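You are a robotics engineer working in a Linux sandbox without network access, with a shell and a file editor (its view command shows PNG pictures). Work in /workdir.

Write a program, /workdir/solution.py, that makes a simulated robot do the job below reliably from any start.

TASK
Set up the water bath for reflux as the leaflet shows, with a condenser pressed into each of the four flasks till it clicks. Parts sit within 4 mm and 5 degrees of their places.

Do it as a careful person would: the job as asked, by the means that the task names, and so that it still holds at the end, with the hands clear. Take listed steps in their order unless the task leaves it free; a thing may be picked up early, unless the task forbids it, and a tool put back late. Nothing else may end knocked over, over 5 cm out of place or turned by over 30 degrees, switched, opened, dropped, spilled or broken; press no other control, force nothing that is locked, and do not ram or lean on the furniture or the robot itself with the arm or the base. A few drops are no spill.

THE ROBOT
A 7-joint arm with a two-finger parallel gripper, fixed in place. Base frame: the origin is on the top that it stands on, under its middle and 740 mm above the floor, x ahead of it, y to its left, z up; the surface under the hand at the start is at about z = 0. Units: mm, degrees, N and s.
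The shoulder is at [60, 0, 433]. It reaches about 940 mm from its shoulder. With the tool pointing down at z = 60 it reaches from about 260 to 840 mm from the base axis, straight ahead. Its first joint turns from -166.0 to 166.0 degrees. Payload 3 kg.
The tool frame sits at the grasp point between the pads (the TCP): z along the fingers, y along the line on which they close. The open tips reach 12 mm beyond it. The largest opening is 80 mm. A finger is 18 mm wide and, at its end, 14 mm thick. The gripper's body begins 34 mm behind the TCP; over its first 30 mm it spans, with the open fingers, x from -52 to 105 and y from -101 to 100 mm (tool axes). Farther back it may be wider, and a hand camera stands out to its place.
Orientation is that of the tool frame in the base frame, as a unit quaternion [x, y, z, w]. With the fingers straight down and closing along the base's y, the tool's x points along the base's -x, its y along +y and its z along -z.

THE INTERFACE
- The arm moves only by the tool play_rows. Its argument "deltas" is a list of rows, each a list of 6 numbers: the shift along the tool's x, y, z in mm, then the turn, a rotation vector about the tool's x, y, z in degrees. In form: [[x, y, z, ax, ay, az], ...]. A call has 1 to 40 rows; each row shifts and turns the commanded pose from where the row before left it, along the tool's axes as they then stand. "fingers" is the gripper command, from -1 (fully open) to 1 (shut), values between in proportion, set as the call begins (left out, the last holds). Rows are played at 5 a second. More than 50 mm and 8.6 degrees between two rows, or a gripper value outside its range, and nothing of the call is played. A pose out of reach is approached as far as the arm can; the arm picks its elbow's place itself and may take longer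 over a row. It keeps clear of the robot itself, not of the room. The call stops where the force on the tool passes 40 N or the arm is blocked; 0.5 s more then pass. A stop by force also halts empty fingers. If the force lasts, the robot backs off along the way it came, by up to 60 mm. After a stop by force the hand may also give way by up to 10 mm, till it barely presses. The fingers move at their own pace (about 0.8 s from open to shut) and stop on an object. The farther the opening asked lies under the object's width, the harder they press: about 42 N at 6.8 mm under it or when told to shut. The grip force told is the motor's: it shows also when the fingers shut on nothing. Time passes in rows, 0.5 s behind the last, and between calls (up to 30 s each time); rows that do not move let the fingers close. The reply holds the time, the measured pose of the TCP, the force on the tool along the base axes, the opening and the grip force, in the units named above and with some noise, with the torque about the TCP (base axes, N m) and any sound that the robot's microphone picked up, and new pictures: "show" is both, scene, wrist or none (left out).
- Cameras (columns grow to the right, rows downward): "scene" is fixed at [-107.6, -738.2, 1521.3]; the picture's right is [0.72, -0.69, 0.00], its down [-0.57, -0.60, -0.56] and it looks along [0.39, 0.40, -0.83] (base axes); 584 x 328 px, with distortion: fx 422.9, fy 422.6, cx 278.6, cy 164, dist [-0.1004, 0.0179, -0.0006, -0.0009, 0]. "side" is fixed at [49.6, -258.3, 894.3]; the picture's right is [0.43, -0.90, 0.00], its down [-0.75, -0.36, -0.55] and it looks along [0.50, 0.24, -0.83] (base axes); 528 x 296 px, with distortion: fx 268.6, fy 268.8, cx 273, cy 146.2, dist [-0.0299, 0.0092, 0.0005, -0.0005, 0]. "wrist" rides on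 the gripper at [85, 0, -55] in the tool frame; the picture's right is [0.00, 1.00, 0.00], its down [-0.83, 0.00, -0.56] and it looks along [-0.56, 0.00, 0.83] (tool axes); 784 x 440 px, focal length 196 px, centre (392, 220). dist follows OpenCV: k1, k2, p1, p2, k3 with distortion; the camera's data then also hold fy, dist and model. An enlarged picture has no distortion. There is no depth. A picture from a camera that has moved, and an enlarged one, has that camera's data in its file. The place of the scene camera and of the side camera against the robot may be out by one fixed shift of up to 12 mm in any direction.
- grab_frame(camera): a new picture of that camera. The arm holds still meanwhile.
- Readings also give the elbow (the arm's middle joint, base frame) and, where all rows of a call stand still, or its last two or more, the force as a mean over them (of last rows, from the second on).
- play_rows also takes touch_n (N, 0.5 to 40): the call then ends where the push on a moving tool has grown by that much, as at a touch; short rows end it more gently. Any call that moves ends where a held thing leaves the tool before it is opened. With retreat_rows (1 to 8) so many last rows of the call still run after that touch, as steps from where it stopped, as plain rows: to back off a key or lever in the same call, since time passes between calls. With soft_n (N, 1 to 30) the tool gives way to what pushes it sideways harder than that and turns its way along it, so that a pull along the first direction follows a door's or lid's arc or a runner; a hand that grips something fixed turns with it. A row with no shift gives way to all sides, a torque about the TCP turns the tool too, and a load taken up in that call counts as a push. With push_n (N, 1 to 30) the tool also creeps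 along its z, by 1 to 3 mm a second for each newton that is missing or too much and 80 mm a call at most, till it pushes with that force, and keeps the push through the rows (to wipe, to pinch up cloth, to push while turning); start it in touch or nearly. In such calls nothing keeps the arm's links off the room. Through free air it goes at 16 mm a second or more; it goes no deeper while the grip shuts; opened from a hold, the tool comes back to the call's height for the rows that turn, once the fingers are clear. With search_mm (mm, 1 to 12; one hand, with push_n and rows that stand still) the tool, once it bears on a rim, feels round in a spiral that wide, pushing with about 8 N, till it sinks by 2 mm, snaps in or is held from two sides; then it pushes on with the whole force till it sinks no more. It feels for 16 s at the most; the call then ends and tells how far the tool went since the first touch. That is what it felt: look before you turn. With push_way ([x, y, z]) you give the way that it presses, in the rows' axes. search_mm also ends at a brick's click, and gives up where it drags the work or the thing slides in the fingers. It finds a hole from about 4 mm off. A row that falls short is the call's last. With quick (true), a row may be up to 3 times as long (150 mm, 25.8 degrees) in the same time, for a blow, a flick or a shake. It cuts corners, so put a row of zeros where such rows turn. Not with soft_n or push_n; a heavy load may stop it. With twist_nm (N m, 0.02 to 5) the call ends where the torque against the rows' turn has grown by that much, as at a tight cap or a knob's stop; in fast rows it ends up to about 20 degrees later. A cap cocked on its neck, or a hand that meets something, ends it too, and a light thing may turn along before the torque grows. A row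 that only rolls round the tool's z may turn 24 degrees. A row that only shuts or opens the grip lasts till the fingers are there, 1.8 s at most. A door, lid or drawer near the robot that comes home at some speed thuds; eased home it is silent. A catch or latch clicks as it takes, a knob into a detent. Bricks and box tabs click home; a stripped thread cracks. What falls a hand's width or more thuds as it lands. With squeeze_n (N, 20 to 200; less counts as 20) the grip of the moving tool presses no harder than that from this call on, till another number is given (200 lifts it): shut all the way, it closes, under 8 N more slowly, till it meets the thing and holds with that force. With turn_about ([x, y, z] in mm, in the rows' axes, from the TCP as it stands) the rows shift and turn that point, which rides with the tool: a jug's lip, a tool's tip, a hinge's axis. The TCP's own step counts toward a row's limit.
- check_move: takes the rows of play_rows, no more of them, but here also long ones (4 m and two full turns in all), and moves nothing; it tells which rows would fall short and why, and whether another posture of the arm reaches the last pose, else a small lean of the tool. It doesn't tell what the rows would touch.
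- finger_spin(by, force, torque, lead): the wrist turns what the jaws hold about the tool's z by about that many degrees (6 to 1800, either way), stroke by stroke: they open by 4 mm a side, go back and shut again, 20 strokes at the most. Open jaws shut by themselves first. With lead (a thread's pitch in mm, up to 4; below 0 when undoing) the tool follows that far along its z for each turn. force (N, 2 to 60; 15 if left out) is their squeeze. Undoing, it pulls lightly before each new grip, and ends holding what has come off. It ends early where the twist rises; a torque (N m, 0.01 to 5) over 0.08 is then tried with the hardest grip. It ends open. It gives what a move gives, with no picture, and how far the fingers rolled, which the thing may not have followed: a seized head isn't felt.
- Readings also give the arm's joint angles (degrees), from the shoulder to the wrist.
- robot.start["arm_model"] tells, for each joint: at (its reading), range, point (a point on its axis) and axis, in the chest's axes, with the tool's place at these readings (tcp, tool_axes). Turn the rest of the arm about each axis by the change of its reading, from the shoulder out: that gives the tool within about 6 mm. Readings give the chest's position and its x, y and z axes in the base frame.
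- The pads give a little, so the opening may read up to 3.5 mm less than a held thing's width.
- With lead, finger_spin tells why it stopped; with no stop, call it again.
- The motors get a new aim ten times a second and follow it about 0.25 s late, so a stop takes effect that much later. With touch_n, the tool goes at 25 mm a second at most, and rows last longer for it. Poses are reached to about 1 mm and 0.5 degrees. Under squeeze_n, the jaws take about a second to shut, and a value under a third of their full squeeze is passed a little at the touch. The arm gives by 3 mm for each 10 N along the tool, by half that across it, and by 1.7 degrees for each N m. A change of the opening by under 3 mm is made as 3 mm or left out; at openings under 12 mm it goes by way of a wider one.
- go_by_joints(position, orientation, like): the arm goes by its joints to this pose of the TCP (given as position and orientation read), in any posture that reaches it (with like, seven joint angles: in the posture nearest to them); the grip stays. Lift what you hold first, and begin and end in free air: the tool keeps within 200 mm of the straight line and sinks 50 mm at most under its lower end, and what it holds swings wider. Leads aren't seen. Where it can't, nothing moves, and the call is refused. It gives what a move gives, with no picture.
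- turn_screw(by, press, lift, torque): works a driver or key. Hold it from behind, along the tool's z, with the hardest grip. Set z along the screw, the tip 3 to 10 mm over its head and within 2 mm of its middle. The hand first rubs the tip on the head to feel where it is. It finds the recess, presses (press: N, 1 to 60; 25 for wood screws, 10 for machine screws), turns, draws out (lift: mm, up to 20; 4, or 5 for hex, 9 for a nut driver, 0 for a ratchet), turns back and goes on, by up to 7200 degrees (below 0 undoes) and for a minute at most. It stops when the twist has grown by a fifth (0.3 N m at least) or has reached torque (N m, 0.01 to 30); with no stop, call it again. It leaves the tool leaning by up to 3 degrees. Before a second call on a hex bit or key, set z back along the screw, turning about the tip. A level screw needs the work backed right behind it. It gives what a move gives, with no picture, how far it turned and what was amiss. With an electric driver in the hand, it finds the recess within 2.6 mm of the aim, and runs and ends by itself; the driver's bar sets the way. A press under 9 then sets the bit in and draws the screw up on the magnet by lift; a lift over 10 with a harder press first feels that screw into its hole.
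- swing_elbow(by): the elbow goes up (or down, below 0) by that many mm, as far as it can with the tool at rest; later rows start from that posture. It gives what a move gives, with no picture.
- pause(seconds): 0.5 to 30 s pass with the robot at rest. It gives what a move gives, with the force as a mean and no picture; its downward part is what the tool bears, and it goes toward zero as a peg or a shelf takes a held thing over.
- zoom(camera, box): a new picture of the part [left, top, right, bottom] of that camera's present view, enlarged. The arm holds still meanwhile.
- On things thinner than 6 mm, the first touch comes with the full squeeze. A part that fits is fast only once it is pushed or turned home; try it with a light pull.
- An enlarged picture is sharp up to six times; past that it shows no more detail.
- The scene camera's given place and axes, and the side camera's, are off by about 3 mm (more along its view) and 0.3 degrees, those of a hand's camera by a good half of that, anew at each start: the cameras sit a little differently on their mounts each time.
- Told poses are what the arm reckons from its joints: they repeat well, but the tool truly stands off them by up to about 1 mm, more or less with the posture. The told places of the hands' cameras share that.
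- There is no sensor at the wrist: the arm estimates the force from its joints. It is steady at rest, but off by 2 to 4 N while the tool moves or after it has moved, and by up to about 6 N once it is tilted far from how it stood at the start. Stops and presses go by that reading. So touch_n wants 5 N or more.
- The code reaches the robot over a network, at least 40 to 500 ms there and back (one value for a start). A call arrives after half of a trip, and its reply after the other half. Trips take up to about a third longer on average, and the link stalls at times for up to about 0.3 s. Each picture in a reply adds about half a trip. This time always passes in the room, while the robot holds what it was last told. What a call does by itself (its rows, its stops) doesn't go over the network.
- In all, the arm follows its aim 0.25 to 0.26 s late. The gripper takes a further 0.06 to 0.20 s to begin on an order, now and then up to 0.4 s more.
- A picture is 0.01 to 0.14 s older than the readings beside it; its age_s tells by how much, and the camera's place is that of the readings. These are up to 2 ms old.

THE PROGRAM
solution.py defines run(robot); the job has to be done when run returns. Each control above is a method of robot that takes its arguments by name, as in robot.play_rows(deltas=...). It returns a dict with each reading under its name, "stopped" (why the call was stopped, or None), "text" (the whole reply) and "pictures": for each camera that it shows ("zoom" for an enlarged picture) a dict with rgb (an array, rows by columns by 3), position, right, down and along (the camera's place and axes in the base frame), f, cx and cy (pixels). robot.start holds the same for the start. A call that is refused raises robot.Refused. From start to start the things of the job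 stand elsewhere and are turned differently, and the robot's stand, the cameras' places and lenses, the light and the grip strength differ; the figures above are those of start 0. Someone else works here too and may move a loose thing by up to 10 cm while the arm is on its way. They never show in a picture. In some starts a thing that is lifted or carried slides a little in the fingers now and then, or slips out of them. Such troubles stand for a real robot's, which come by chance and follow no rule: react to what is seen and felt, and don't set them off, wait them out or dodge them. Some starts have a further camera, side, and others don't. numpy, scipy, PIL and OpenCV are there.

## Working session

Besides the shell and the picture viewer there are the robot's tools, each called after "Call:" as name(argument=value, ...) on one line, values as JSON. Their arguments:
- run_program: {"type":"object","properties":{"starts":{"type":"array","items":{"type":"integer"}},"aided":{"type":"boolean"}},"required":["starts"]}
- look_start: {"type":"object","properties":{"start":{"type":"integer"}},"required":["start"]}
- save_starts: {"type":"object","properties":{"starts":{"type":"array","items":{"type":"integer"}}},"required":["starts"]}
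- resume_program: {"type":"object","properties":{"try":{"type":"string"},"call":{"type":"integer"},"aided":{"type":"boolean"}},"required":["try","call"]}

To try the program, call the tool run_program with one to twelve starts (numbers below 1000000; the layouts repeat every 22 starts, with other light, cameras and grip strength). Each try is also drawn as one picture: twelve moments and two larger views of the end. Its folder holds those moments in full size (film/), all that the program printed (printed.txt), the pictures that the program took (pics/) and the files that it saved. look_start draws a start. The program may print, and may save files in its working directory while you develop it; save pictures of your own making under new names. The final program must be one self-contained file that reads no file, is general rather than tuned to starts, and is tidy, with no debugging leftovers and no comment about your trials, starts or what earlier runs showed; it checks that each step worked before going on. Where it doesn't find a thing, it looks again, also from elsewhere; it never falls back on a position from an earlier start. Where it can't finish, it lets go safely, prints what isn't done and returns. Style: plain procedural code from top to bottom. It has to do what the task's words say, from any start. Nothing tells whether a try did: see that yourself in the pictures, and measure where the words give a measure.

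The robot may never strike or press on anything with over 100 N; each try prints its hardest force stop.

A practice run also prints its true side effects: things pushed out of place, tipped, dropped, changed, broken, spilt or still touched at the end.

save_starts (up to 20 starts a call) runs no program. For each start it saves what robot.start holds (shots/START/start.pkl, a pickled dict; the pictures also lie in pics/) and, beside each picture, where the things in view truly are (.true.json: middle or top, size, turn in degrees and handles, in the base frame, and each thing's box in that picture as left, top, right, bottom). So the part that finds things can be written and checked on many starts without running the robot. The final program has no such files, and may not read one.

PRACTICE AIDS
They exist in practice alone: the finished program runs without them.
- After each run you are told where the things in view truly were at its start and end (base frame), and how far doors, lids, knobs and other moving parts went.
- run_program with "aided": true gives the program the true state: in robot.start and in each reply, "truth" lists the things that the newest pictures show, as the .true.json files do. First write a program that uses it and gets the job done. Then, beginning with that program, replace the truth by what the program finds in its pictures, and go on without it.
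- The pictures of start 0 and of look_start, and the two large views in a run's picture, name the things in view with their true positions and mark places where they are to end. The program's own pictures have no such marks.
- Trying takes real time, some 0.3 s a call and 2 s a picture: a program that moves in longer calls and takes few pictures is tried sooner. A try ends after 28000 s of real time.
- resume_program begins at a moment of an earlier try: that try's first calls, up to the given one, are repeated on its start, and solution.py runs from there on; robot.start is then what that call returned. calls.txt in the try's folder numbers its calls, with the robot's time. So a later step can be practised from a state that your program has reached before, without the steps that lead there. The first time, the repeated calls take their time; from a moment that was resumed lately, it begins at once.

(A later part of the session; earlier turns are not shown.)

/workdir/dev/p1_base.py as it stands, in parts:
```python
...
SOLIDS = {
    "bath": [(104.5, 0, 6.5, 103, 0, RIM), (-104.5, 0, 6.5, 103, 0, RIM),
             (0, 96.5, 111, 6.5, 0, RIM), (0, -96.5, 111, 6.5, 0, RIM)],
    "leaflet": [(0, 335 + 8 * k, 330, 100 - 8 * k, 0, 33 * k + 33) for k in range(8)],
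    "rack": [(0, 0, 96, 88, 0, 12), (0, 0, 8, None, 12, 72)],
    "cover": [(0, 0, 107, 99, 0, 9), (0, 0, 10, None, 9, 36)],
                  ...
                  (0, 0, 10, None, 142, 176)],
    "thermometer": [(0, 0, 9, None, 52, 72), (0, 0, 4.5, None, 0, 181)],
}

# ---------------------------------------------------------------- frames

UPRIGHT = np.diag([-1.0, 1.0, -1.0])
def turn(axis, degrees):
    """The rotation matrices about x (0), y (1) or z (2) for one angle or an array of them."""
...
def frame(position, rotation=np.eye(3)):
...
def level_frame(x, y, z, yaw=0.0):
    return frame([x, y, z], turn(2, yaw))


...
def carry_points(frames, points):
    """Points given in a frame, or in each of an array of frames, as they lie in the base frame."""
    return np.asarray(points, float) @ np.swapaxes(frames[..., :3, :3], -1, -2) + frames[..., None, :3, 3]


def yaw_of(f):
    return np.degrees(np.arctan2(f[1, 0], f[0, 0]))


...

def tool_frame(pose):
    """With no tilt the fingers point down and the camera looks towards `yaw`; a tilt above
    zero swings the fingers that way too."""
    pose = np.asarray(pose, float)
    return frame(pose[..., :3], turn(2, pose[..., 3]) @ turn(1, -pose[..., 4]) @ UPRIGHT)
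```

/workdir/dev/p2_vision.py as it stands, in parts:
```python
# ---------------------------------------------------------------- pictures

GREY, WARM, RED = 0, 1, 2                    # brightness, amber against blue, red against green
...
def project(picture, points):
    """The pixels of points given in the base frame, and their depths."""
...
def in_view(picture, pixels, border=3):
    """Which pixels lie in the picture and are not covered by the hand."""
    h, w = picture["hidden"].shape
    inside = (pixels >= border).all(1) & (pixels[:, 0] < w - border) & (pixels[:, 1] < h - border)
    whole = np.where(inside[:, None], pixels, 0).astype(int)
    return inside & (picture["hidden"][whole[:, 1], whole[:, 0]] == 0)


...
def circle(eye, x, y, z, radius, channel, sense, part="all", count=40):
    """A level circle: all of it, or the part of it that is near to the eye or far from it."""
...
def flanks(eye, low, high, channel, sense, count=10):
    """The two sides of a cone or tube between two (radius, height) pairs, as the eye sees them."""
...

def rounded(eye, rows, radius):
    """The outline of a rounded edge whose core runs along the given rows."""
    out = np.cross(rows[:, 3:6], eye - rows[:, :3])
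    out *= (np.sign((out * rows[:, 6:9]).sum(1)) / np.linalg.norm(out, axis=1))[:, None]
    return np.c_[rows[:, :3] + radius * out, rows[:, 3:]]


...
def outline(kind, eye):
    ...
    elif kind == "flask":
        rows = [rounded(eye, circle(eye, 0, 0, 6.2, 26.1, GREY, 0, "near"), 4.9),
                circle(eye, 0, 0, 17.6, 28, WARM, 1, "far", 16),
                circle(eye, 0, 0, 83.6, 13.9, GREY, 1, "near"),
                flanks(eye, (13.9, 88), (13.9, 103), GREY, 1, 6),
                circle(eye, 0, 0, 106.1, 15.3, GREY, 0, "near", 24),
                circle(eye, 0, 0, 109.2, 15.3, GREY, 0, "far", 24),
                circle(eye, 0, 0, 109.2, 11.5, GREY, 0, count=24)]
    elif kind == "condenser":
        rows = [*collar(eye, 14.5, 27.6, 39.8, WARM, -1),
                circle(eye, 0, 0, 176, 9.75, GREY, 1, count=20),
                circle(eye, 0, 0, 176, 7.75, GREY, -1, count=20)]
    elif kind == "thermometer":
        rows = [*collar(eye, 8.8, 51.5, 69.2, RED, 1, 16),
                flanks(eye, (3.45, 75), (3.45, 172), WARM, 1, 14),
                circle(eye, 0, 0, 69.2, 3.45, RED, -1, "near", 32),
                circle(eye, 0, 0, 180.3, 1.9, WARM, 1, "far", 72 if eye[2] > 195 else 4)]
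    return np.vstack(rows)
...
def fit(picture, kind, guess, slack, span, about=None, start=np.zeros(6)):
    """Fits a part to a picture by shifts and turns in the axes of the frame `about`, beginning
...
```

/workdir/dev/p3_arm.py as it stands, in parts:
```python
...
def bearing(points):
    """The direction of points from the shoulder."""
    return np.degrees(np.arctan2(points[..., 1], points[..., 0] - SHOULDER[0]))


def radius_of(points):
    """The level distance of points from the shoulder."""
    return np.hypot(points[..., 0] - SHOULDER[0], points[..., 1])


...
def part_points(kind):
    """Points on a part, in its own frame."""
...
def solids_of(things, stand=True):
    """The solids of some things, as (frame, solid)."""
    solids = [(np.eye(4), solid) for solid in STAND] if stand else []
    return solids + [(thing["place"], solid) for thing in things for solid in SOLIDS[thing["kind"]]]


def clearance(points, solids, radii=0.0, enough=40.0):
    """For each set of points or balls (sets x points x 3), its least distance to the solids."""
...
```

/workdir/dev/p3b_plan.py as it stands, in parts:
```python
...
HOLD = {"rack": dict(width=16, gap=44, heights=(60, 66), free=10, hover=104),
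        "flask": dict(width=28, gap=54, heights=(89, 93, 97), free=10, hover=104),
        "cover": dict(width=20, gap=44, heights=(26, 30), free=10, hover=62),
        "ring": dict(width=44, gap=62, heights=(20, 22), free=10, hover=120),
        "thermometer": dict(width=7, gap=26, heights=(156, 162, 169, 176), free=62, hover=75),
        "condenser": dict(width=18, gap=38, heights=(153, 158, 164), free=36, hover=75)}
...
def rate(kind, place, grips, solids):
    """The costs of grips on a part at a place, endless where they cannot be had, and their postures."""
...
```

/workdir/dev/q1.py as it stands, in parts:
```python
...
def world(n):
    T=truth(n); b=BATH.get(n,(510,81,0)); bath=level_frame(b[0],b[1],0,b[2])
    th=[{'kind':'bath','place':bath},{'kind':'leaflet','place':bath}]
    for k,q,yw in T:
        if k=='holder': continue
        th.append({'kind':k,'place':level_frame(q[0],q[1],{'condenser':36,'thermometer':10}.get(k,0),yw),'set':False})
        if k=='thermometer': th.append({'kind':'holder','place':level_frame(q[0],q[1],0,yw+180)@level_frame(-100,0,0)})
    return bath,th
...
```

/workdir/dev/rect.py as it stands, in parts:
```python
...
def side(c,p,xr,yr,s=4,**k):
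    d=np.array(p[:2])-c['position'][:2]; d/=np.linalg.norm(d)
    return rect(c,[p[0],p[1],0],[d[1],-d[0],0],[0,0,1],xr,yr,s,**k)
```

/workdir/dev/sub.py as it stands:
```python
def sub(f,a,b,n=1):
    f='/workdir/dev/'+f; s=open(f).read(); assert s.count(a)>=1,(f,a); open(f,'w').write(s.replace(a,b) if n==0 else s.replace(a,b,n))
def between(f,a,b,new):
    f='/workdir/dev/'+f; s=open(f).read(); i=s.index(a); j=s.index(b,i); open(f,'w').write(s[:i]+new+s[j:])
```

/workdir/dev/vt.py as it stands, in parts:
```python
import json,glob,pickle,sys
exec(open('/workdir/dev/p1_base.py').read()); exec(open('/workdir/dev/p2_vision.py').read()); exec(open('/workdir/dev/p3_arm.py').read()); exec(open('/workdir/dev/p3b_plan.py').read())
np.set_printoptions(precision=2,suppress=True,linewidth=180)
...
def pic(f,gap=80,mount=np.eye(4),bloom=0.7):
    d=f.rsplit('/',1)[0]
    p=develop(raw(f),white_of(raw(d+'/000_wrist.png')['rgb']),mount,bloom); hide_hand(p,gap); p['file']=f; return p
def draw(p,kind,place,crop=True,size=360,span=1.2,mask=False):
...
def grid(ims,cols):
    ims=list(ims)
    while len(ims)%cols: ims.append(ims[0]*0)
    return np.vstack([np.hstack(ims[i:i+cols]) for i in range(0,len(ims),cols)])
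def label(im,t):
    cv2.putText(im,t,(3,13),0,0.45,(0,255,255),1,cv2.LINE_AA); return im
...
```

```bash
cd /workdir; grep -A1 -H "left the tool" runs/0*/log.txt | grep -v "^--" | sed 's/; the commanded.*//; s/runs.//; s/.log.txt//' | cut -c1-200; cat runs/028_start105/printed.txt; ls runs/028_start105/pics | grep png | tr '\n' ' ' | cut -c1-900
```

```text
015_start35:   stop: 40 play_rows stopped in row 3: the held thing left the tool
015_start35: 41   78s TROUBLE rack true[51, -820, 36] tilt0 err[-0.4, -2.4, -0.0] yawerr -0.1 gap 0.0 F[-1.0, 0.0, 1.0] lag[0.0, 0.0, 0.0] text=stopped in row 3: the held thing left the tool
015_start35: 43   82s TROUBLE text=stopped in row 3: the held thing left the tool
015_start35- 47   90s stock ho1 ra1 co1 fl4 ri4
016_start46:   stop: 61 play_rows stopped in row 11: the held thing left the tool
016_start46: 62  112s TROUBLE rack true[301, 249, 40] tilt1 err[8.5, -57.0, -4.0] yawerr 3.9 gap 0.0 F[-0.0, 1.0, 1.0] lag[0.0, 0.0, 0.0] text=stopped in row 11: the held thing left the tool
016_start46: 64  114s TROUBLE text=stopped in row 11: the held thing left the tool
016_start46- 68  119s stock ho1 ra1 co1 fl4 ri4
016_start48:   stop: 43 play_rows stopped in row 10: the held thing left the tool
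016_start48: 44   76s TROUBLE rack true[294, 39, 41] tilt1 err[14.9, -74.6, -5.0] yawerr 22.3 gap 0.0 F[-2.0, 0.0, -0.0] lag[0.0, 0.0, 0.0] text=stopped in row 10: the held thing left the tool
016_start48: 46   79s TROUBLE text=stopped in row 10: the held thing left the tool
016_start48- 50   88s stock ho1 ra1 co1 fl4 ri4
016_start48:   stop: 59 play_rows stopped in row 14: the held thing left the tool
016_start48: 60  111s TROUBLE rack true[299, 53, 40] tilt2 err[-6.1, -17.2, -4.0] yawerr -10.9 gap 0.0 F[0.0, 0.0, 2.0] lag[0.0, 0.0, 0.0] text=stopped in row 14: the held thing left the tool
016_start48: 62  114s TROUBLE text=stopped in row 14: the held thing left the tool
016_start48- 66  122s stock ho1 ra1 co1 fl4 ri4
016_start48:   stop: 75 play_rows stopped in row 14: the held thing left the tool
016_start48: 76  143s TROUBLE rack true[485, -41, 108] tilt112 err[-188.1, 91.0, -72.0] yawerr 18.2 gap 0.0 F[-0.0, 1.0, 0.0] lag[0.0, 0.0, 0.0] text=stopped in row 14: the held thing left the tool
016_start48: 78  146s TROUBLE text=stopped in row 14: the held thing left the tool
016_start48- 82  153s stock ho1 ra0 co1 fl4 ri4
019_start48:   stop: 177 play_rows stopped in row 3: the held thing left the tool
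019_start48:178  301s TROUBLE cover true[216, -254, 18] tilt0 err[0.4, 0.8, 0.0] yawerr 0.5 gap 0.0 F[-1.0, 1.0, 2.0] lag[0.0, 0.0, 0.0] text=stopped in row 3: the held thing left the tool
019_start48:180  304s TROUBLE text=stopped in row 3: the held thing left the tool
019_start48-184  309s stock ho1 ra0 co1 fl0 ri4
019_start60:   stop: 155 play_rows stopped in row 7: the held thing left the tool
019_start60-    155 heard: thud
019_start60:156  288s TROUBLE flask true[921, -122, 24] tilt100 err[-0.9, 127.4, 31.0] gap 0.0 F[-0.0, 0.0, -0.0] lag[0.0, 0.0, 0.0] text=stopped in row 7: the held thing left the tool
019_start60:158  292s TROUBLE text=stopped in row 7: the held thing left the tool
019_start60-162  297s stock ho1 ra0 co1 fl0 ri4
023_start68:   stop: 322 play_rows stopped in row 8: the held thing left the tool
023_start68:323  547s TROUBLE thermometer true[886, 229, 101] tilt1 err[-0.3, -0.6, -0.5] gap 0.0 F[-0.0, 1.0, 1.0] lag[0.0, 0.0, 0.0] text=stopped in row 8: the held thing left the tool
023_start68:325  550s TROUBLE text=stopped in row 8: the held thing left the tool
023_start68-329  555s stock ho1 ra0 co0 fl0 ri0
023_start72:   stop: 232 play_rows stopped in row 4: the held thing left the tool
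023_start72:233  428s TROUBLE ring true[546, -84, 12] tilt0 err[5.9, -0.9, -0.5] gap 0.0 F[1.0, 0.0, -0.0] lag[0.0, 0.0, 0.0] text=stopped in row 4: the held thing left the tool
023_start72:235  432s TROUBLE text=stopped in row 4: the held thing left the tool
023_start72-239  437s stock ho1 ra0 co0 fl0 ri4
023_start72:   stop: 249 play_rows stopped in row 4: the held thing left the tool
023_start72:250  453s TROUBLE ring true[677, -50, 12] tilt0 err[3.7, -0.3, -0.5] gap 13.9 F[2.0, -0.0, 2.0] lag[0.0, 0.0, 0.0] text=stopped in row 4: the held thing left the tool
023_start72:252  457s TROUBLE text=stopped in row 4: the held thing left the tool
023_start72-256  462s stock ho1 ra0 co0 fl0 ri4
023_start72:   stop: 321 play_rows stopped in row 4: the held thing left the tool
023_start72:322  566s TROUBLE ring true[551, -84, 12] tilt0 err[-4.4, -1.1, -0.5] gap 9.2 F[0.0, 0.0, 0.0] lag[0.0, 0.0, 0.0] text=stopped in row 4: the held thing left the tool
023_start72:324  570s TROUBLE text=stopped in row 4: the held thing left the tool
023_start72-328  575s stock ho1 ra0 co0 fl0 ri2
023_start75:   stop: 178 play_rows stopped in row 3: the held thing left the tool
023_start75:179  316s TROUBLE cover true[253, -48, 18] tilt0 err[-8.0, 2.2, -0.0] yawerr -0.4 gap 0.0 F[0.0, 2.0, -2.0] lag[0.0, 0.0, 0.0] text=stopped in row 3: the held thing left the tool
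023_start75:181  319s TROUBLE text=stopped in row 3: the held thing left the tool
023_start75-185  324s stock ho1 ra0 co1 fl0 ri4
025_start69:   stop: 41 play_rows stopped in row 2: the held thing left the tool
025_start69: 42   86s TROUBLE rack true[256, 181, 36] tilt0 err[1.1, 0.5, 0.0] yawerr -0.5 gap 0.0 F[-1.0, 1.0, 0.0] lag[0.0, 0.0, 0.0] text=stopped in row 2: the held thing left the tool
025_start69: 44   90s TROUBLE text=stopped in row 2: the held thing left the tool
025_start69- 48   99s stock ho1 ra1 co1 fl4 ri4
Stopped: a flask is not in place: none was found. Not in place: 1 x flask, 1 x cover, 4 x ring, 1 x thermometer, 4 x condenser
000_scene.png 000_side.png 000_wrist.png 005_wrist.png 009_zoom.png 011_zoom.png 017_zoom.png 021_zoom.png 023_zoom.png 028_zoom.png 031_zoom.png 036_zoom.png 040_zoom.png 044_zoom.png 048_zoom.png 053_zoom.png 068_zoom.png 073_zoom.png 081_zoom.png 085_zoom.png 091_zoom.png 097_zoom.png 102_zoom.png 107_zoom.png 115_zoom.png 117_zoom.png 118_zoom.png 126_zoom.png 131_zoom.png 136_zoom.png 144_zoom.png 146_zoom.png 147_zoom.png 155_zoom.png 160_zoom.png 164_zoom.png 173_zoom.png 175_zoom.png 176_zoom.png 184_zoom.png 188_zoom.png 193_zoom.png 206_zoom.png 209_zoom.png 212_zoom.png 216_zoom.png 219_zoom.png 222_zoom.png 226_zoom.png 229_zoom.png 232_zoom.png 235_zoom.png 239_zoom.png 242_zoom.png 245_zoom.png 248_zoom.png 252_zoom.png 255_zoom.png 258_zoom.png 261_zoom.png 265_zoom.png 268_zoom.png 271_zoom.png 274_zoom.png 278_zoom.png 281_zoom.png 284_zoom.png 287_zoom.png 291_zoom.png 
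```

```bash
cd /workdir; export OMP_NUM_THREADS=1 OPENBLAS_NUM_THREADS=1; rm -f v/z.png; cat > dev/k1.py <<'E'
exec(open('/workdir/dev/vt.py').read())
CASES={'028_start103':((637,-27,23),85),'028_start105':((152,-381,24),200)}
ims=[]
for d,(c,n0) in CASES.items():
    k=0; last=None
    for f in sorted(glob.glob(f'/workdir/runs/{d}/pics/*_zoom.png')):
        if int(f.split('/')[-1][:3])<n0: continue
        p=pic(f); px,depth=project(p,np.array([c],float))
        if not in_view(p,px,30)[0]: continue
        eye=p['camera'][:3,3]
        if last is not None and min(np.linalg.norm(eye-l) for l in last)<60: continue
        last=(last or [])+[eye]
        h=90*p['f']/depth[0]; s=150/h
        im=cv2.warpAffine(cv2.imread(f),np.array([[s,0,150-s*px[0,0]],[0,s,150-s*px[0,1]]]),(300,300),flags=cv2.INTER_CUBIC)
        ims.append(label(im,d[-3:]+' '+f.split('/')[-1][:3]+' %.1f mm/px'%(depth[0]/p['f']))); k+=1
        if k==10: break
cv2.imwrite('/workdir/v/z.png',grid(ims,5))
E
python3 dev/k1.py
```

```text
(no output)
```

View /workdir/v/z.png

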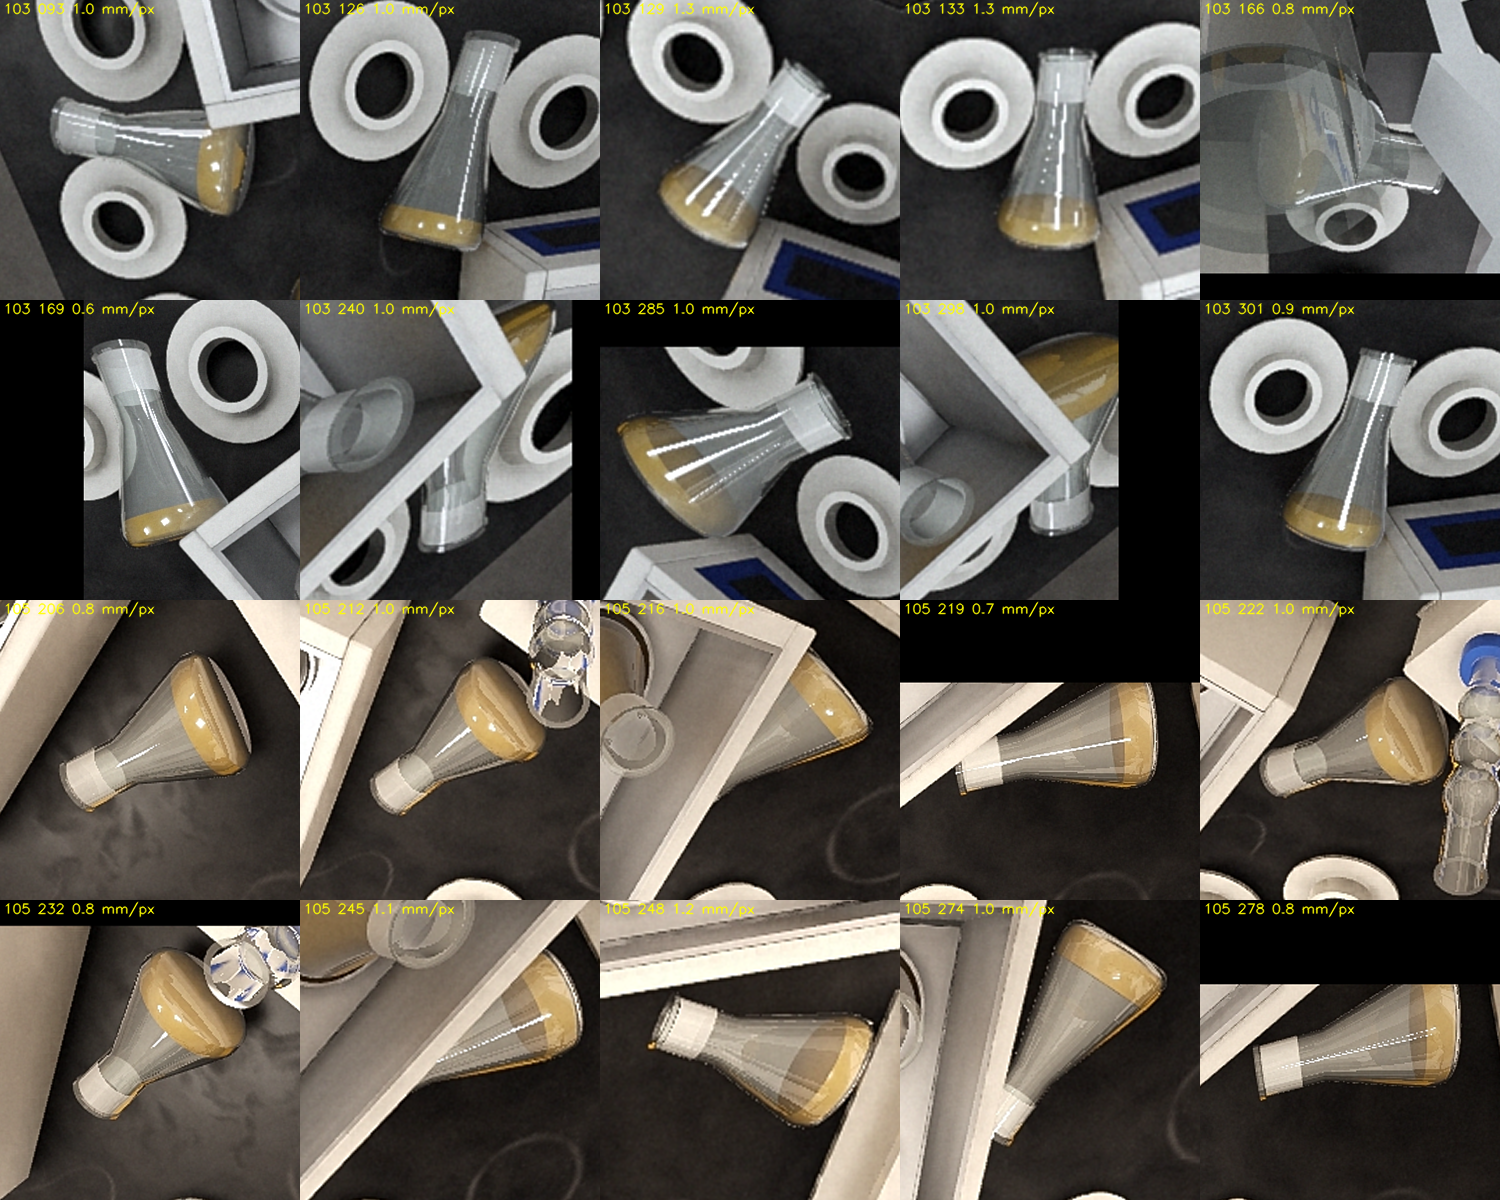

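```bash
cd /workdir; cat dev/q1.py dev/q4.py; head -c 900 summary.txt
```

```text
__name__='x'
exec(open('/workdir/dev/c1.py').read())
exec(open('/workdir/dev/p3_arm.py').read()); exec(open('/workdir/dev/p3b_plan.py').read())
BATH={1:(304,417,45),18:(304,417,45),4:(510,-119,0),20:(510,-119,0),14:(510,-19,0),15:(510,131,0),11:(170,-540,90),13:(170,-540,90),17:(290,-474,135)}
def world(n):
    T=truth(n); b=BATH.get(n,(510,81,0)); bath=level_frame(b[0],b[1],0,b[2])
    th=[{'kind':'bath','place':bath},{'kind':'leaflet','place':bath}]
    for k,q,yw in T:
        if k=='holder': continue
        th.append({'kind':k,'place':level_frame(q[0],q[1],{'condenser':36,'thermometer':10}.get(k,0),yw),'set':False})
        if k=='thermometer': th.append({'kind':'holder','place':level_frame(q[0],q[1],0,yw+180)@level_frame(-100,0,0)})
    return bath,th
for n in map(int,sys.argv[1:]) if 'q1' in sys.argv[0] else ():
    bath,th=world(n); out=f'{n}:'
    seats=sorted(SEATS,key=lambda s:-radius_of((bath@level_frame(*s,0))[:3,3]))
    for kind,goals in (('rack',[(0,0,26)]),('flask',[(*s,30) for s in seats]),('cover',[(0,0,99)]),('ring',[(*s,103.5) for s in seats]),('thermometer',[(*PORT,57)]),('condenser',[(*s,114) for s in seats])):
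        for g in goals:
            c=[t for t in th if t['kind']==kind and not t['set']]
            if not c: continue
            part=min(c,key=lambda t:abs(radius_of(t['place'][:3,3])-520)); goal=bath@level_frame(*g)
            t=time.time(); p=next(plans(th,part,goal),None); t=time.time()-t
            if p is None: out+=f' {kind[:2]}:NONE({t:.0f}s)'
            elif abs(p['grip'][1])>0 or t>4 or len(p['across'])>4: out+=f" {kind[:2]}:c{p['cost']:.0f} y{p['grip'][0]-bearing(p['start']):.0f} t{p['grip'][1]:.0f} h{p['grip'][2]:.0f}/{p['grip'][3]:.0f} z{p['across'][-2][2]:.0f}{'A' if len(p['across'])>4 else ''}{'D' if len(p['down'])>2 else ''}q{p['joints'][[1,2,4]].round().astype(int).tolist()}({t:.0f}s)"
            else: out+=' '+kind[:2]
            part['place']=goal; part['set']=True
    print(out,flush=True)
exec(open('/workdir/dev/q1.py').read())
def free_follow(j,way):
    lo,hi=JOINT_LOW.copy(),JOINT_HIGH.copy()
    JOINT_LOW[:] = [-166,-100,-166,4,-166,-35,-211]; JOINT_HIGH[:]=[166,100,166,176,166,181,121]
    J=[j]
    for q in along(way,12,4):
        J.append(solve_joints(J[-1][None],tool_frame(q[None]),8)[0][0])
    JOINT_LOW[:]=lo; JOINT_HIGH[:]=hi
    return np.array(J)
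for n in map(int,sys.argv[1:]):
    bath,th=world(n); out=f'{n}:'
    seats=sorted(SEATS,key=lambda s:-radius_of((bath@level_frame(*s,0))[:3,3]))
    for kind,goals in (('rack',[(0,0,26)]),('flask',[(*s,30) for s in seats]),('cover',[(0,0,99)]),('ring',[(*s,103.5) for s in seats]),('thermometer',[(*PORT,57)]),('condenser',[(*s,114) for s in seats])):
        for g in goals:
            c=[t for t in th if t['kind']==kind and not t['set']]
            if not c: continue
            part=min(c,key=lambda t:abs(radius_of(t['place'][:3,3])-520)); goal=bath@level_frame(*g)
            t=time.time(); p=next(plans(th,part,goal),None); t=time.time()-t
            if p is None: out+=f' {kind[:2]}:NONE({t:.0f}s)'
            else:
                J=free_follow(p['joints'],p['down']+[p['start']]+p['across'])
                e=np.linalg.norm(p['across'][1][:2]-p['start'][:2]); flip=np.abs(J[np.abs(J[:,5])<15,4]).max(initial=0)
                if J[:,3].max()>165 or e>0 or flip>20 or t>5 or np.abs(J[:,2]).max()>50:
                    out+=f" {kind[:2]}:r{radius_of(p['start']):.0f} c{p['cost']:.0f} y{p['grip'][0]-bearing(p['start']):.0f}>{p['across'][-1][3]-bearing(p['across'][-1]):.0f} t{p['grip'][1]:.0f} e{e:.0f} J4={J[:,3].max():.0f} fl{flip:.0f} J3={np.abs(J[:,2]).max():.0f}({t:.0f}s);"
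            part['place']=goal; part['set']=True
    print(out,flush=True)
===== 0 [438.2, 208.2, 343.7] [0.0, 1.0, 0.0, 0.0] [7.0, -13.7, 22.0, 146.9, 7.1, 46.1, 23.5] [-0.2, -0.1, 433.0]
   scene [-107.6 -738.2 1521.3] [ 0.3896  0.4042 -0.8275] 422.9 (328, 584, 3) [-0.1004  0.0179 -0.0006 -0.0009  0.    ]
   wrist [353.6 209.  398.2] [ 5.629e-01 -3.000e-04 -8.265e-01] 195.8 (440, 784, 3) None
   side [  49.6 -258.3  894.3] [ 0.498   0.236  -0.8344] 268.6 (296, 528, 3) [-0.0299  0.0092  0.0005 -0.0005  0.    ]
      air condenser [((698, 191, 124), 157), ((744, 171, 124), 157), ((790, 151, 124), 157), ((836, 132, 124), 157)] [30.0, 30.0, 176.0]
      bath cover [((273, -43, 18), -2)] [214.0, 198.0, 36.0]
      bath thermometer [((886, 110, 101), 157)] [18.0, 18.0, 181.0]
      cover ring [((451, -82, 12), 177), ((552, -105, 12), 172), ((671, -117, 12), -178), ((798, -98, 12), 171)] [78.0, 78.0, 23.0]
      flask rack [((269, 175, 36), -2)] [192.0, 176.0, 72.0]
```

```bash
cd /workdir; export OMP_NUM_THREADS=1 OPENBLAS_NUM_THREADS=1; cat > dev/k2.py <<'E'
exec(open('/workdir/dev/q1.py').read())
rng=np.random.default_rng(int(sys.argv[1]))
LIE=frame([-54,0,30.6],turn(1,98.8))
SOLIDS['lying']=[(0,0,31.5,None,0,14),(0,0,29.5,None,14,26),(0,0,26.5,None,26,38),(0,0,23.5,None,38,50),(0,0,20.5,None,50,62),(0,0,17.5,None,62,74),(0,0,15.3,None,74,110)]
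HOLD['lying']=dict(gap=54)
pts=part_points('lying')
import collections; C=collections.Counter()
for trial in range(110):
    n=trial%22; bath,th=world(n)
    fl=[t for t in th if t['kind']=='flask']; f=fl[rng.integers(4)]
    rest=[t for t in th if t['kind'] not in('flask','rack')]
    S=solids_of(rest)[1:]
    # fall: topple in a random direction, then roll about the cone's apex till it meets something
    while 1:
        yaw=rng.uniform(0,360); p=f['place']@level_frame(0,0,0,yaw)@level_frame(rng.uniform(20,90),rng.normal()*20,0)
        if clearance(carry_points(p@LIE,pts)[None],S)[0]>0: break
    roll=rng.normal()*30
    for a in range(int(abs(roll))):
        q=p@level_frame(148,0,0,np.sign(roll))@level_frame(-148,0,0)
        if clearance(carry_points(q@LIE,pts)[None],S)[0]<0: break
        p=q
    place=p@LIE; y0=bearing(p[:3,3])+45; ys=[y for y in yaw_of(p)+180*np.arange(-3,4) if -150<=y-y0<=150]
    res=[]
    for name,things in (('all',rest),('norings',[t for t in rest if t['kind']!='ring'])):
        S=solids_of(things); ok=[]
        for gap,hs in ((44,(89,97)),(64,(50,62)),(80,(10,25))):
            HOLD['lying']['gap']=gap
            grips=np.array([(y,t,h,0) for y in ys for t in range(-56,57,8) for h in hs],float)
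            c,_=rate('lying',place,grips,S); ok.append(np.isfinite(c).any())
        res.append(ok)
    r=radius_of(p[:3,3])
    key='neck' if res[0][0] else 'body' if any(res[0]) else 'neck-norings' if res[1][0] else 'body-norings' if any(res[1]) else 'far' if r>780 else 'near' if r<300 else 'cramped'
    C[key]+=1
print(C)
E
timeout 550 python3 dev/k2.py 0 & timeout 550 python3 dev/k2.py 1; wait
```

```text
Counter({'far': 40, 'neck': 34, 'body': 21, 'cramped': 13, 'near': 1, 'body-norings': 1})
Counter({'far': 44, 'neck': 29, 'body': 21, 'cramped': 11, 'near': 4, 'neck-norings': 1})
```

```bash
cd /workdir; export OMP_NUM_THREADS=1 OPENBLAS_NUM_THREADS=1; python3 - <<'E'
s=open('dev/k2.py').read()
i=s.index("    res=[]")
s=s[:i]+'''    S=solids_of(rest); ok={}
    for name,gap,hs in (('neck',44,(89,97)),('waist',64,(45,56)),('belly',80,(10,22))):
        HOLD['lying']['gap']=gap
        grips=np.array([(y,t,h,0) for y in ys for t in range(-56,57,8) for h in hs],float)
        ok[name]=np.isfinite(rate('lying',place,grips,S)[0]).any()
    for name,phi,gap in (('o20',20,54),('o35',35,66),('o48',48,80)):
        HOLD['lying']['gap']=gap; ok[name]=False
        if any(ok.values()): break
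        for sg in (-1,1):
            nk=(place@[0,0,92,1])[:3]*[1,1,0]
            sw=np.array([frame(nk)@level_frame(0,0,0,sg*phi*k/4)@frame(-nk)@place for k in range(1,5)])
            if clearance(carry_points(sw,pts),S[1:]).min()<-2: continue
            grips=np.array([(y+sg*phi,t,92,0) for y in ys for t in range(-56,57,8)],float)
            ok[name]|=np.isfinite(rate('lying',place,grips,S)[0]).any()
    r=radius_of(p[:3,3])
    key='+'.join(k for k in ok if ok[k]) or ('far%d'%(r//40*40) if r>780 else 'near' if r<300 else 'cramped')
    C[key]+=1
print(sorted(C.items()))
'''
open('dev/k3.py','w').write(s)
E
timeout 550 python3 dev/k3.py 0 & timeout 550 python3 dev/k3.py 1; wait
```

```text
[('belly', 17), ('cramped', 13), ('far760', 3), ('far800', 4), ('far840', 6), ('far880', 12), ('far920', 6), ('far960', 8), ('near', 1), ('neck', 2), ('neck+belly', 3), ('neck+waist', 3), ('neck+waist+belly', 26), ('o20', 2), ('waist', 1), ('waist+belly', 3)]
[('belly', 12), ('cramped', 11), ('far1000', 2), ('far760', 4), ('far800', 6), ('far840', 4), ('far880', 8), ('far920', 11), ('far960', 6), ('near', 4), ('neck', 4), ('neck+belly', 1), ('neck+waist', 8), ('neck+waist+belly', 16), ('o20', 1), ('o35', 4), ('waist+belly', 8)]
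```

```bash
cd /workdir; export OMP_NUM_THREADS=1 OPENBLAS_NUM_THREADS=1
cat > /tmp/ed.py <<'E'
exec(open('/workdir/dev/sub.py').read())
f='p1_base.py'
sub(f,'''    "thermometer": [(0, 0, 9, None, 52, 72), (0, 0, 4.5, None, 0, 181)],
}
''','''    "thermometer": [(0, 0, 9, None, 52, 72), (0, 0, 4.5, None, 0, 181)],
}
FALLEN = ("neck", "belly")                   # a flask on its side goes by the part that it is taken by
SOLIDS.update(dict.fromkeys(FALLEN, SOLIDS["flask"]))
''')
sub(f,'''# ---------------------------------------------------------------- pictures''','''# ---------------------------------------------------------------- pictures''') if False else None
sub(f,'''def tool_frame(pose):''','''def lying(place):
    """The frame of a flask that lies on its side, with its mouth towards the y of a level frame."""
    return place @ frame([0, -10, 32], turn(0, -TOPPLE))


def tool_frame(pose):''')
sub(f,'''FALLEN = (''','''TOPPLE = 99.0                                # a flask on its side has turned this far from upright
FALLEN = (''')
f='p2_vision.py'
sub(f,'''def rounded(eye''','''def band(eye, low, high, channel):
    """The outline of a bright band between two (radius, height) pairs, seen from the side."""
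    rows = [flanks(eye, low, high, channel, 1, 6)]
    for (radius, z), way in ((low, -1), (high, 1)):
        rim = circle(eye, 0, 0, z, radius, channel, 1, "far" if way * (eye[2] - z) > 0 else "near", 24)
        rows.append(np.c_[rim[:, :6], np.tile([0, 0, way], (len(rim), 1)), rim[:, 9:]])
    return rows


def rounded(eye''')
sub(f,'''    elif kind == "condenser":
        rows = [*collar''','''    elif kind in FALLEN:
        rows = [*band(eye, (28, 2.5), (28, 17.6), WARM), *band(eye, (13.9, 83.6), (13.9, 105), GREY),
                flanks(eye, (27.5, 24), (15, 70), GREY, 1)]
    elif kind == "condenser":
        rows = [*collar''')
E
python3 /tmp/ed.py
cat > dev/k4.py <<'E'
exec(open('/workdir/dev/vt.py').read())
CASES={'028_start103':((637,-27,23),85,(93,126,129,133,169,285,301)),'028_start105':((152,-381,24),200,(206,212,222,232,248,274,278))}
ims=[]
for d,(c,n0,ns) in CASES.items():
    for n in ns:
        p=pic(f'/workdir/runs/{d}/pics/{n:03d}_zoom.png')
        best=None
        for yaw in range(0,360,8):
            g=lying(level_frame(c[0],c[1],0,yaw)@level_frame(0,-44,0))
            r=fit(p,'neck',g,[15,15,0,0,0,6],8,frame(g[:3,3]))
            if best is None or r[1]>best[1]: best=r
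        pl=best[0]
        print(d,n,'score %.2f shown %.2f'%best[1:],(pl@[0,0,55,1])[:3]-c,round(yaw_of(pl),1))
        ims.append(label(draw(p,'neck',pl,size=380),'%d %.2f'%(n,best[1])))
cv2.imwrite('/workdir/v/z.png',grid(ims,4))
E
rm -f v/z.png; python3 dev/k4.py
```

```text
028_start103 93 score 0.50 shown 1.00 [-2.07  1.51  0.4 ] 159.4
028_start103 126 score 0.76 shown 1.00 [-3.83 -1.69  0.4 ] 160.7
028_start103 129 score 0.74 shown 1.00 [-1.37 -2.76  0.4 ] 160.0
028_start103 133 score 0.82 shown 1.00 [-3.62 -1.28  0.4 ] 160.0
028_start103 169 score 0.43 shown 1.00 [-0.76 -2.42  0.4 ] 155.8
028_start103 285 score 0.50 shown 1.00 [ 0.46 -3.05  0.4 ] 160.1
028_start103 301 score 0.60 shown 1.00 [-3.42 -1.71  0.4 ] 160.3
028_start105 206 score 0.52 shown 1.00 [ 1.26  0.3  -0.6 ] -68.6
028_start105 212 score 0.58 shown 1.00 [ 1.59  0.12 -0.6 ] -68.8
028_start105 222 score 0.68 shown 1.00 [ 2.58  0.61 -0.6 ] -68.7
028_start105 232 score 0.58 shown 1.00 [ 1.57 -0.08 -0.6 ] -68.8
028_start105 248 score 0.65 shown 1.00 [ 1.45  0.03 -0.6 ] -68.2
028_start105 274 score 0.52 shown 1.00 [-0.3  -1.68 -0.6 ] -70.0
028_start105 278 score 0.78 shown 0.85 [ 1.49 -0.24 -0.6 ] -69.1
```

View /workdir/v/z.png

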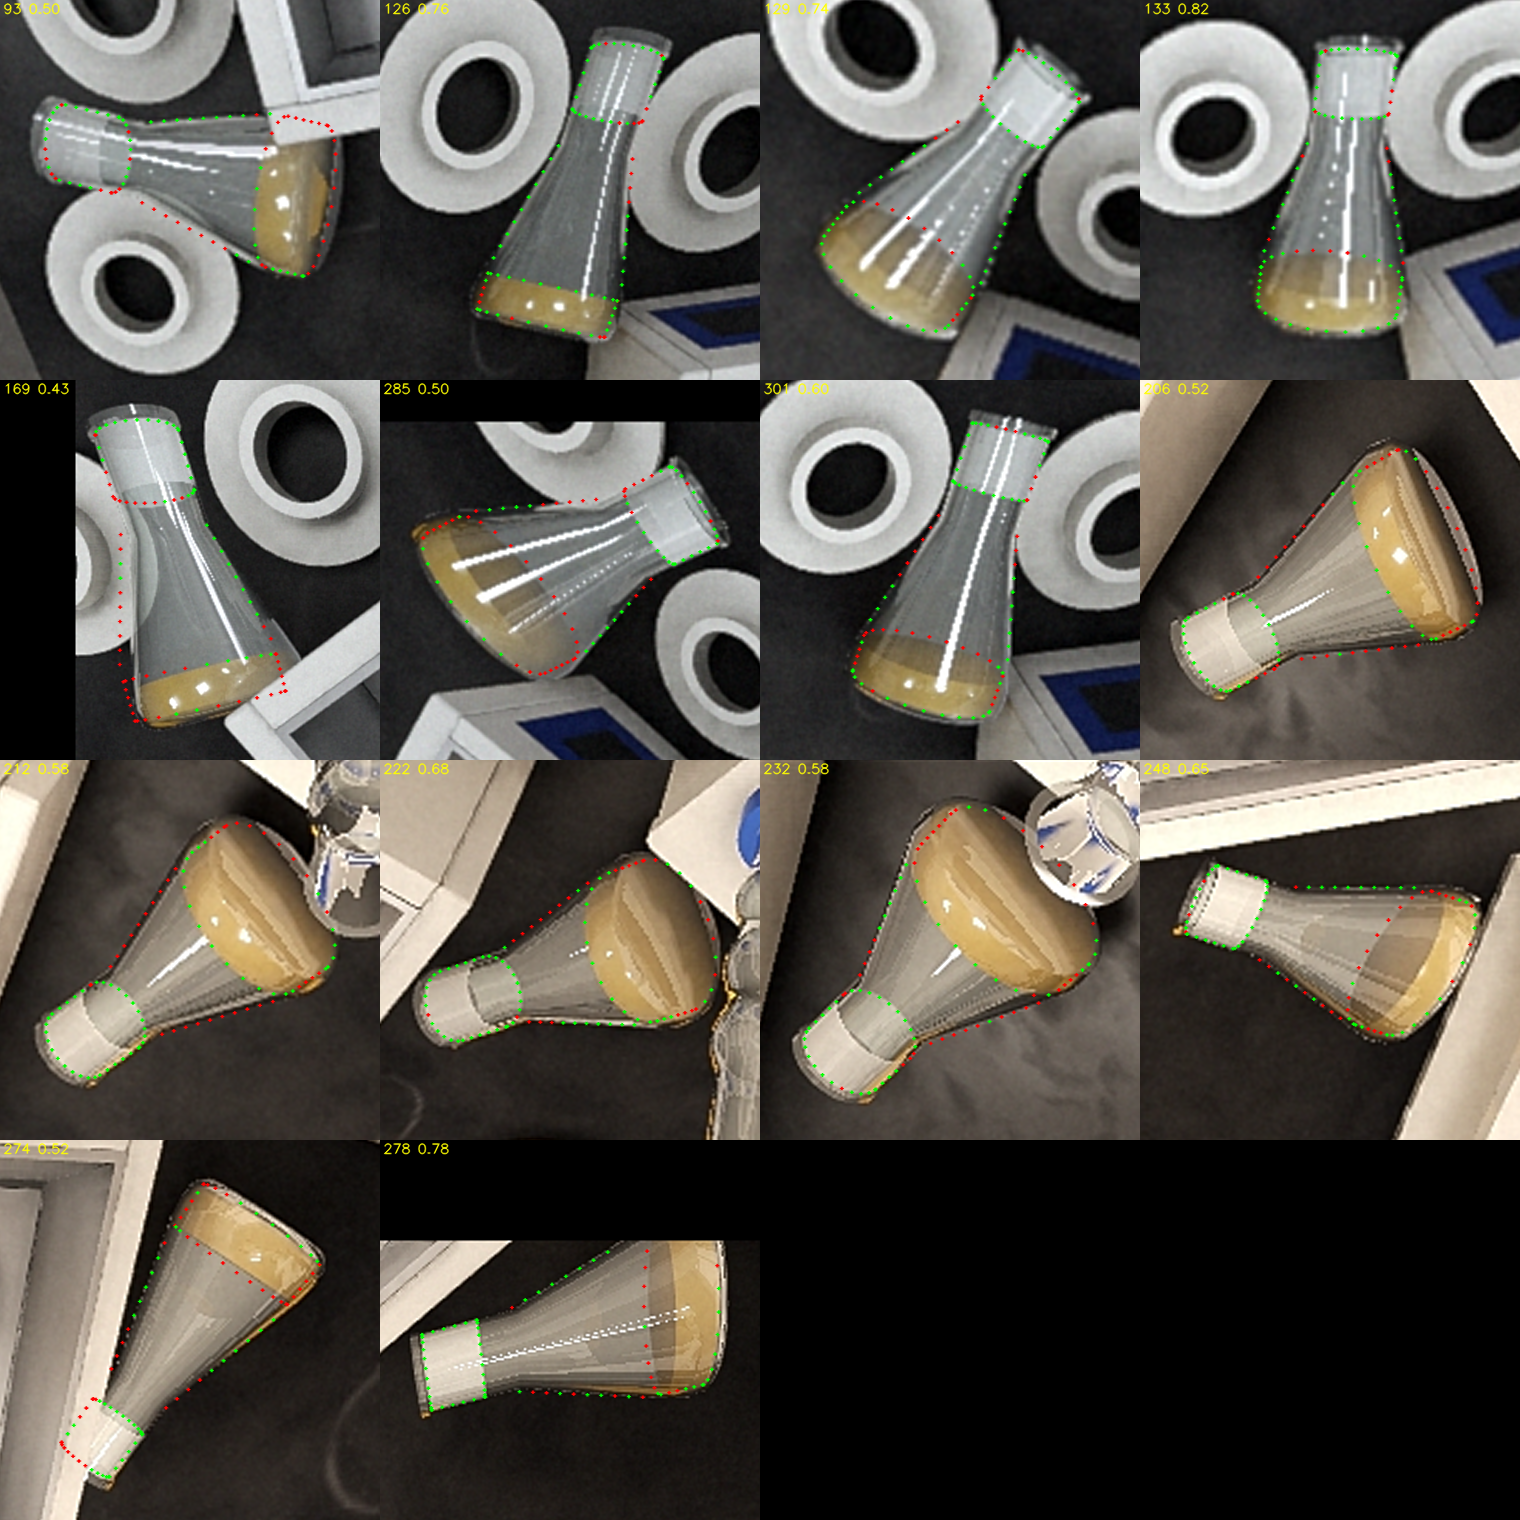

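```bash
cd /workdir; export OMP_NUM_THREADS=1 OPENBLAS_NUM_THREADS=1; cat > dev/k5.py <<'E'
exec(open('/workdir/dev/vt.py').read())
CASES={'028_start103':((637,-27,23),160,(126,129,133,285,301)),'028_start105':((152,-381,24),-69,(206,212,222,232,248,278))}
P=[(pic(f'/workdir/runs/{d}/pics/{n:03d}_zoom.png'),lying(level_frame(c[0],c[1],0,y)@level_frame(0,-44,0))) for d,(c,y,ns) in CASES.items() for n in ns]
par=dict(a0=2.5,ar=28,a1=17.6,ar1=28,n0=83.6,n1=105,nr=13.9,c0=27.5,c1=15)
def outline(kind,eye):
    q=par; rows=[flanks(eye,(q['nr'],85),(q['nr'],103),GREY,1,8),flanks(eye,(q['c0'],24),(q['c1'],66),GREY,1)]
    for r,z,way,ch,near in ((q['ar'],q['a0'],-1,WARM,0),(q['ar1'],q['a1'],1,WARM,1),(q['nr'],q['n0'],-1,GREY,q.get('nn',0)),(q['nr'],q['n1'],1,GREY,q.get('nm',0))):
        rim=circle(eye,0,0,z,r,ch,1,'far' if way*(eye[2]-z)>0 and not near else 'near',24)
        rows.append(np.c_[rim[:,:6],np.tile([0,0,way],(len(rim),1)),rim[:,9:]])
    return np.vstack(rows)
def score(show=False):
    s=[fit(p,'neck',g,[15,15,0,0,0,6],6,frame(g[:3,3]))[1] for p,g in P]
    if show: print(np.round(s,2))
    return np.mean(s)
best=score(1)
for rep in range(2):
  for k in list(par)[:9]+['nn','nm']:
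    if k=='n0': continue
    v0=par.get(k,0)
    for v in ([0,1] if k in('nn','nm') else v0+np.array([-1.2,-0.6,0.6,1.2])):
        old=par.get(k,0); par[k]=v; s=score()
        if s>best+0.003: best=s
        else: par[k]=old
print(par,best); score(1)
E
python3 dev/k5.py
```

```text
[0.84 0.77 0.78 0.62 0.72 0.59 0.63 0.82 0.71 0.8  0.89]
{'a0': 2.5, 'ar': np.float64(28.6), 'a1': np.float64(17.0), 'ar1': 28, 'n0': 83.6, 'n1': 105, 'nr': 13.9, 'c0': 27.5, 'c1': np.float64(13.8), 'nn': 1, 'nm': 0} 0.7792397081302862
[0.84 0.79 0.79 0.58 0.7  0.75 0.74 0.84 0.79 0.83 0.91]
```

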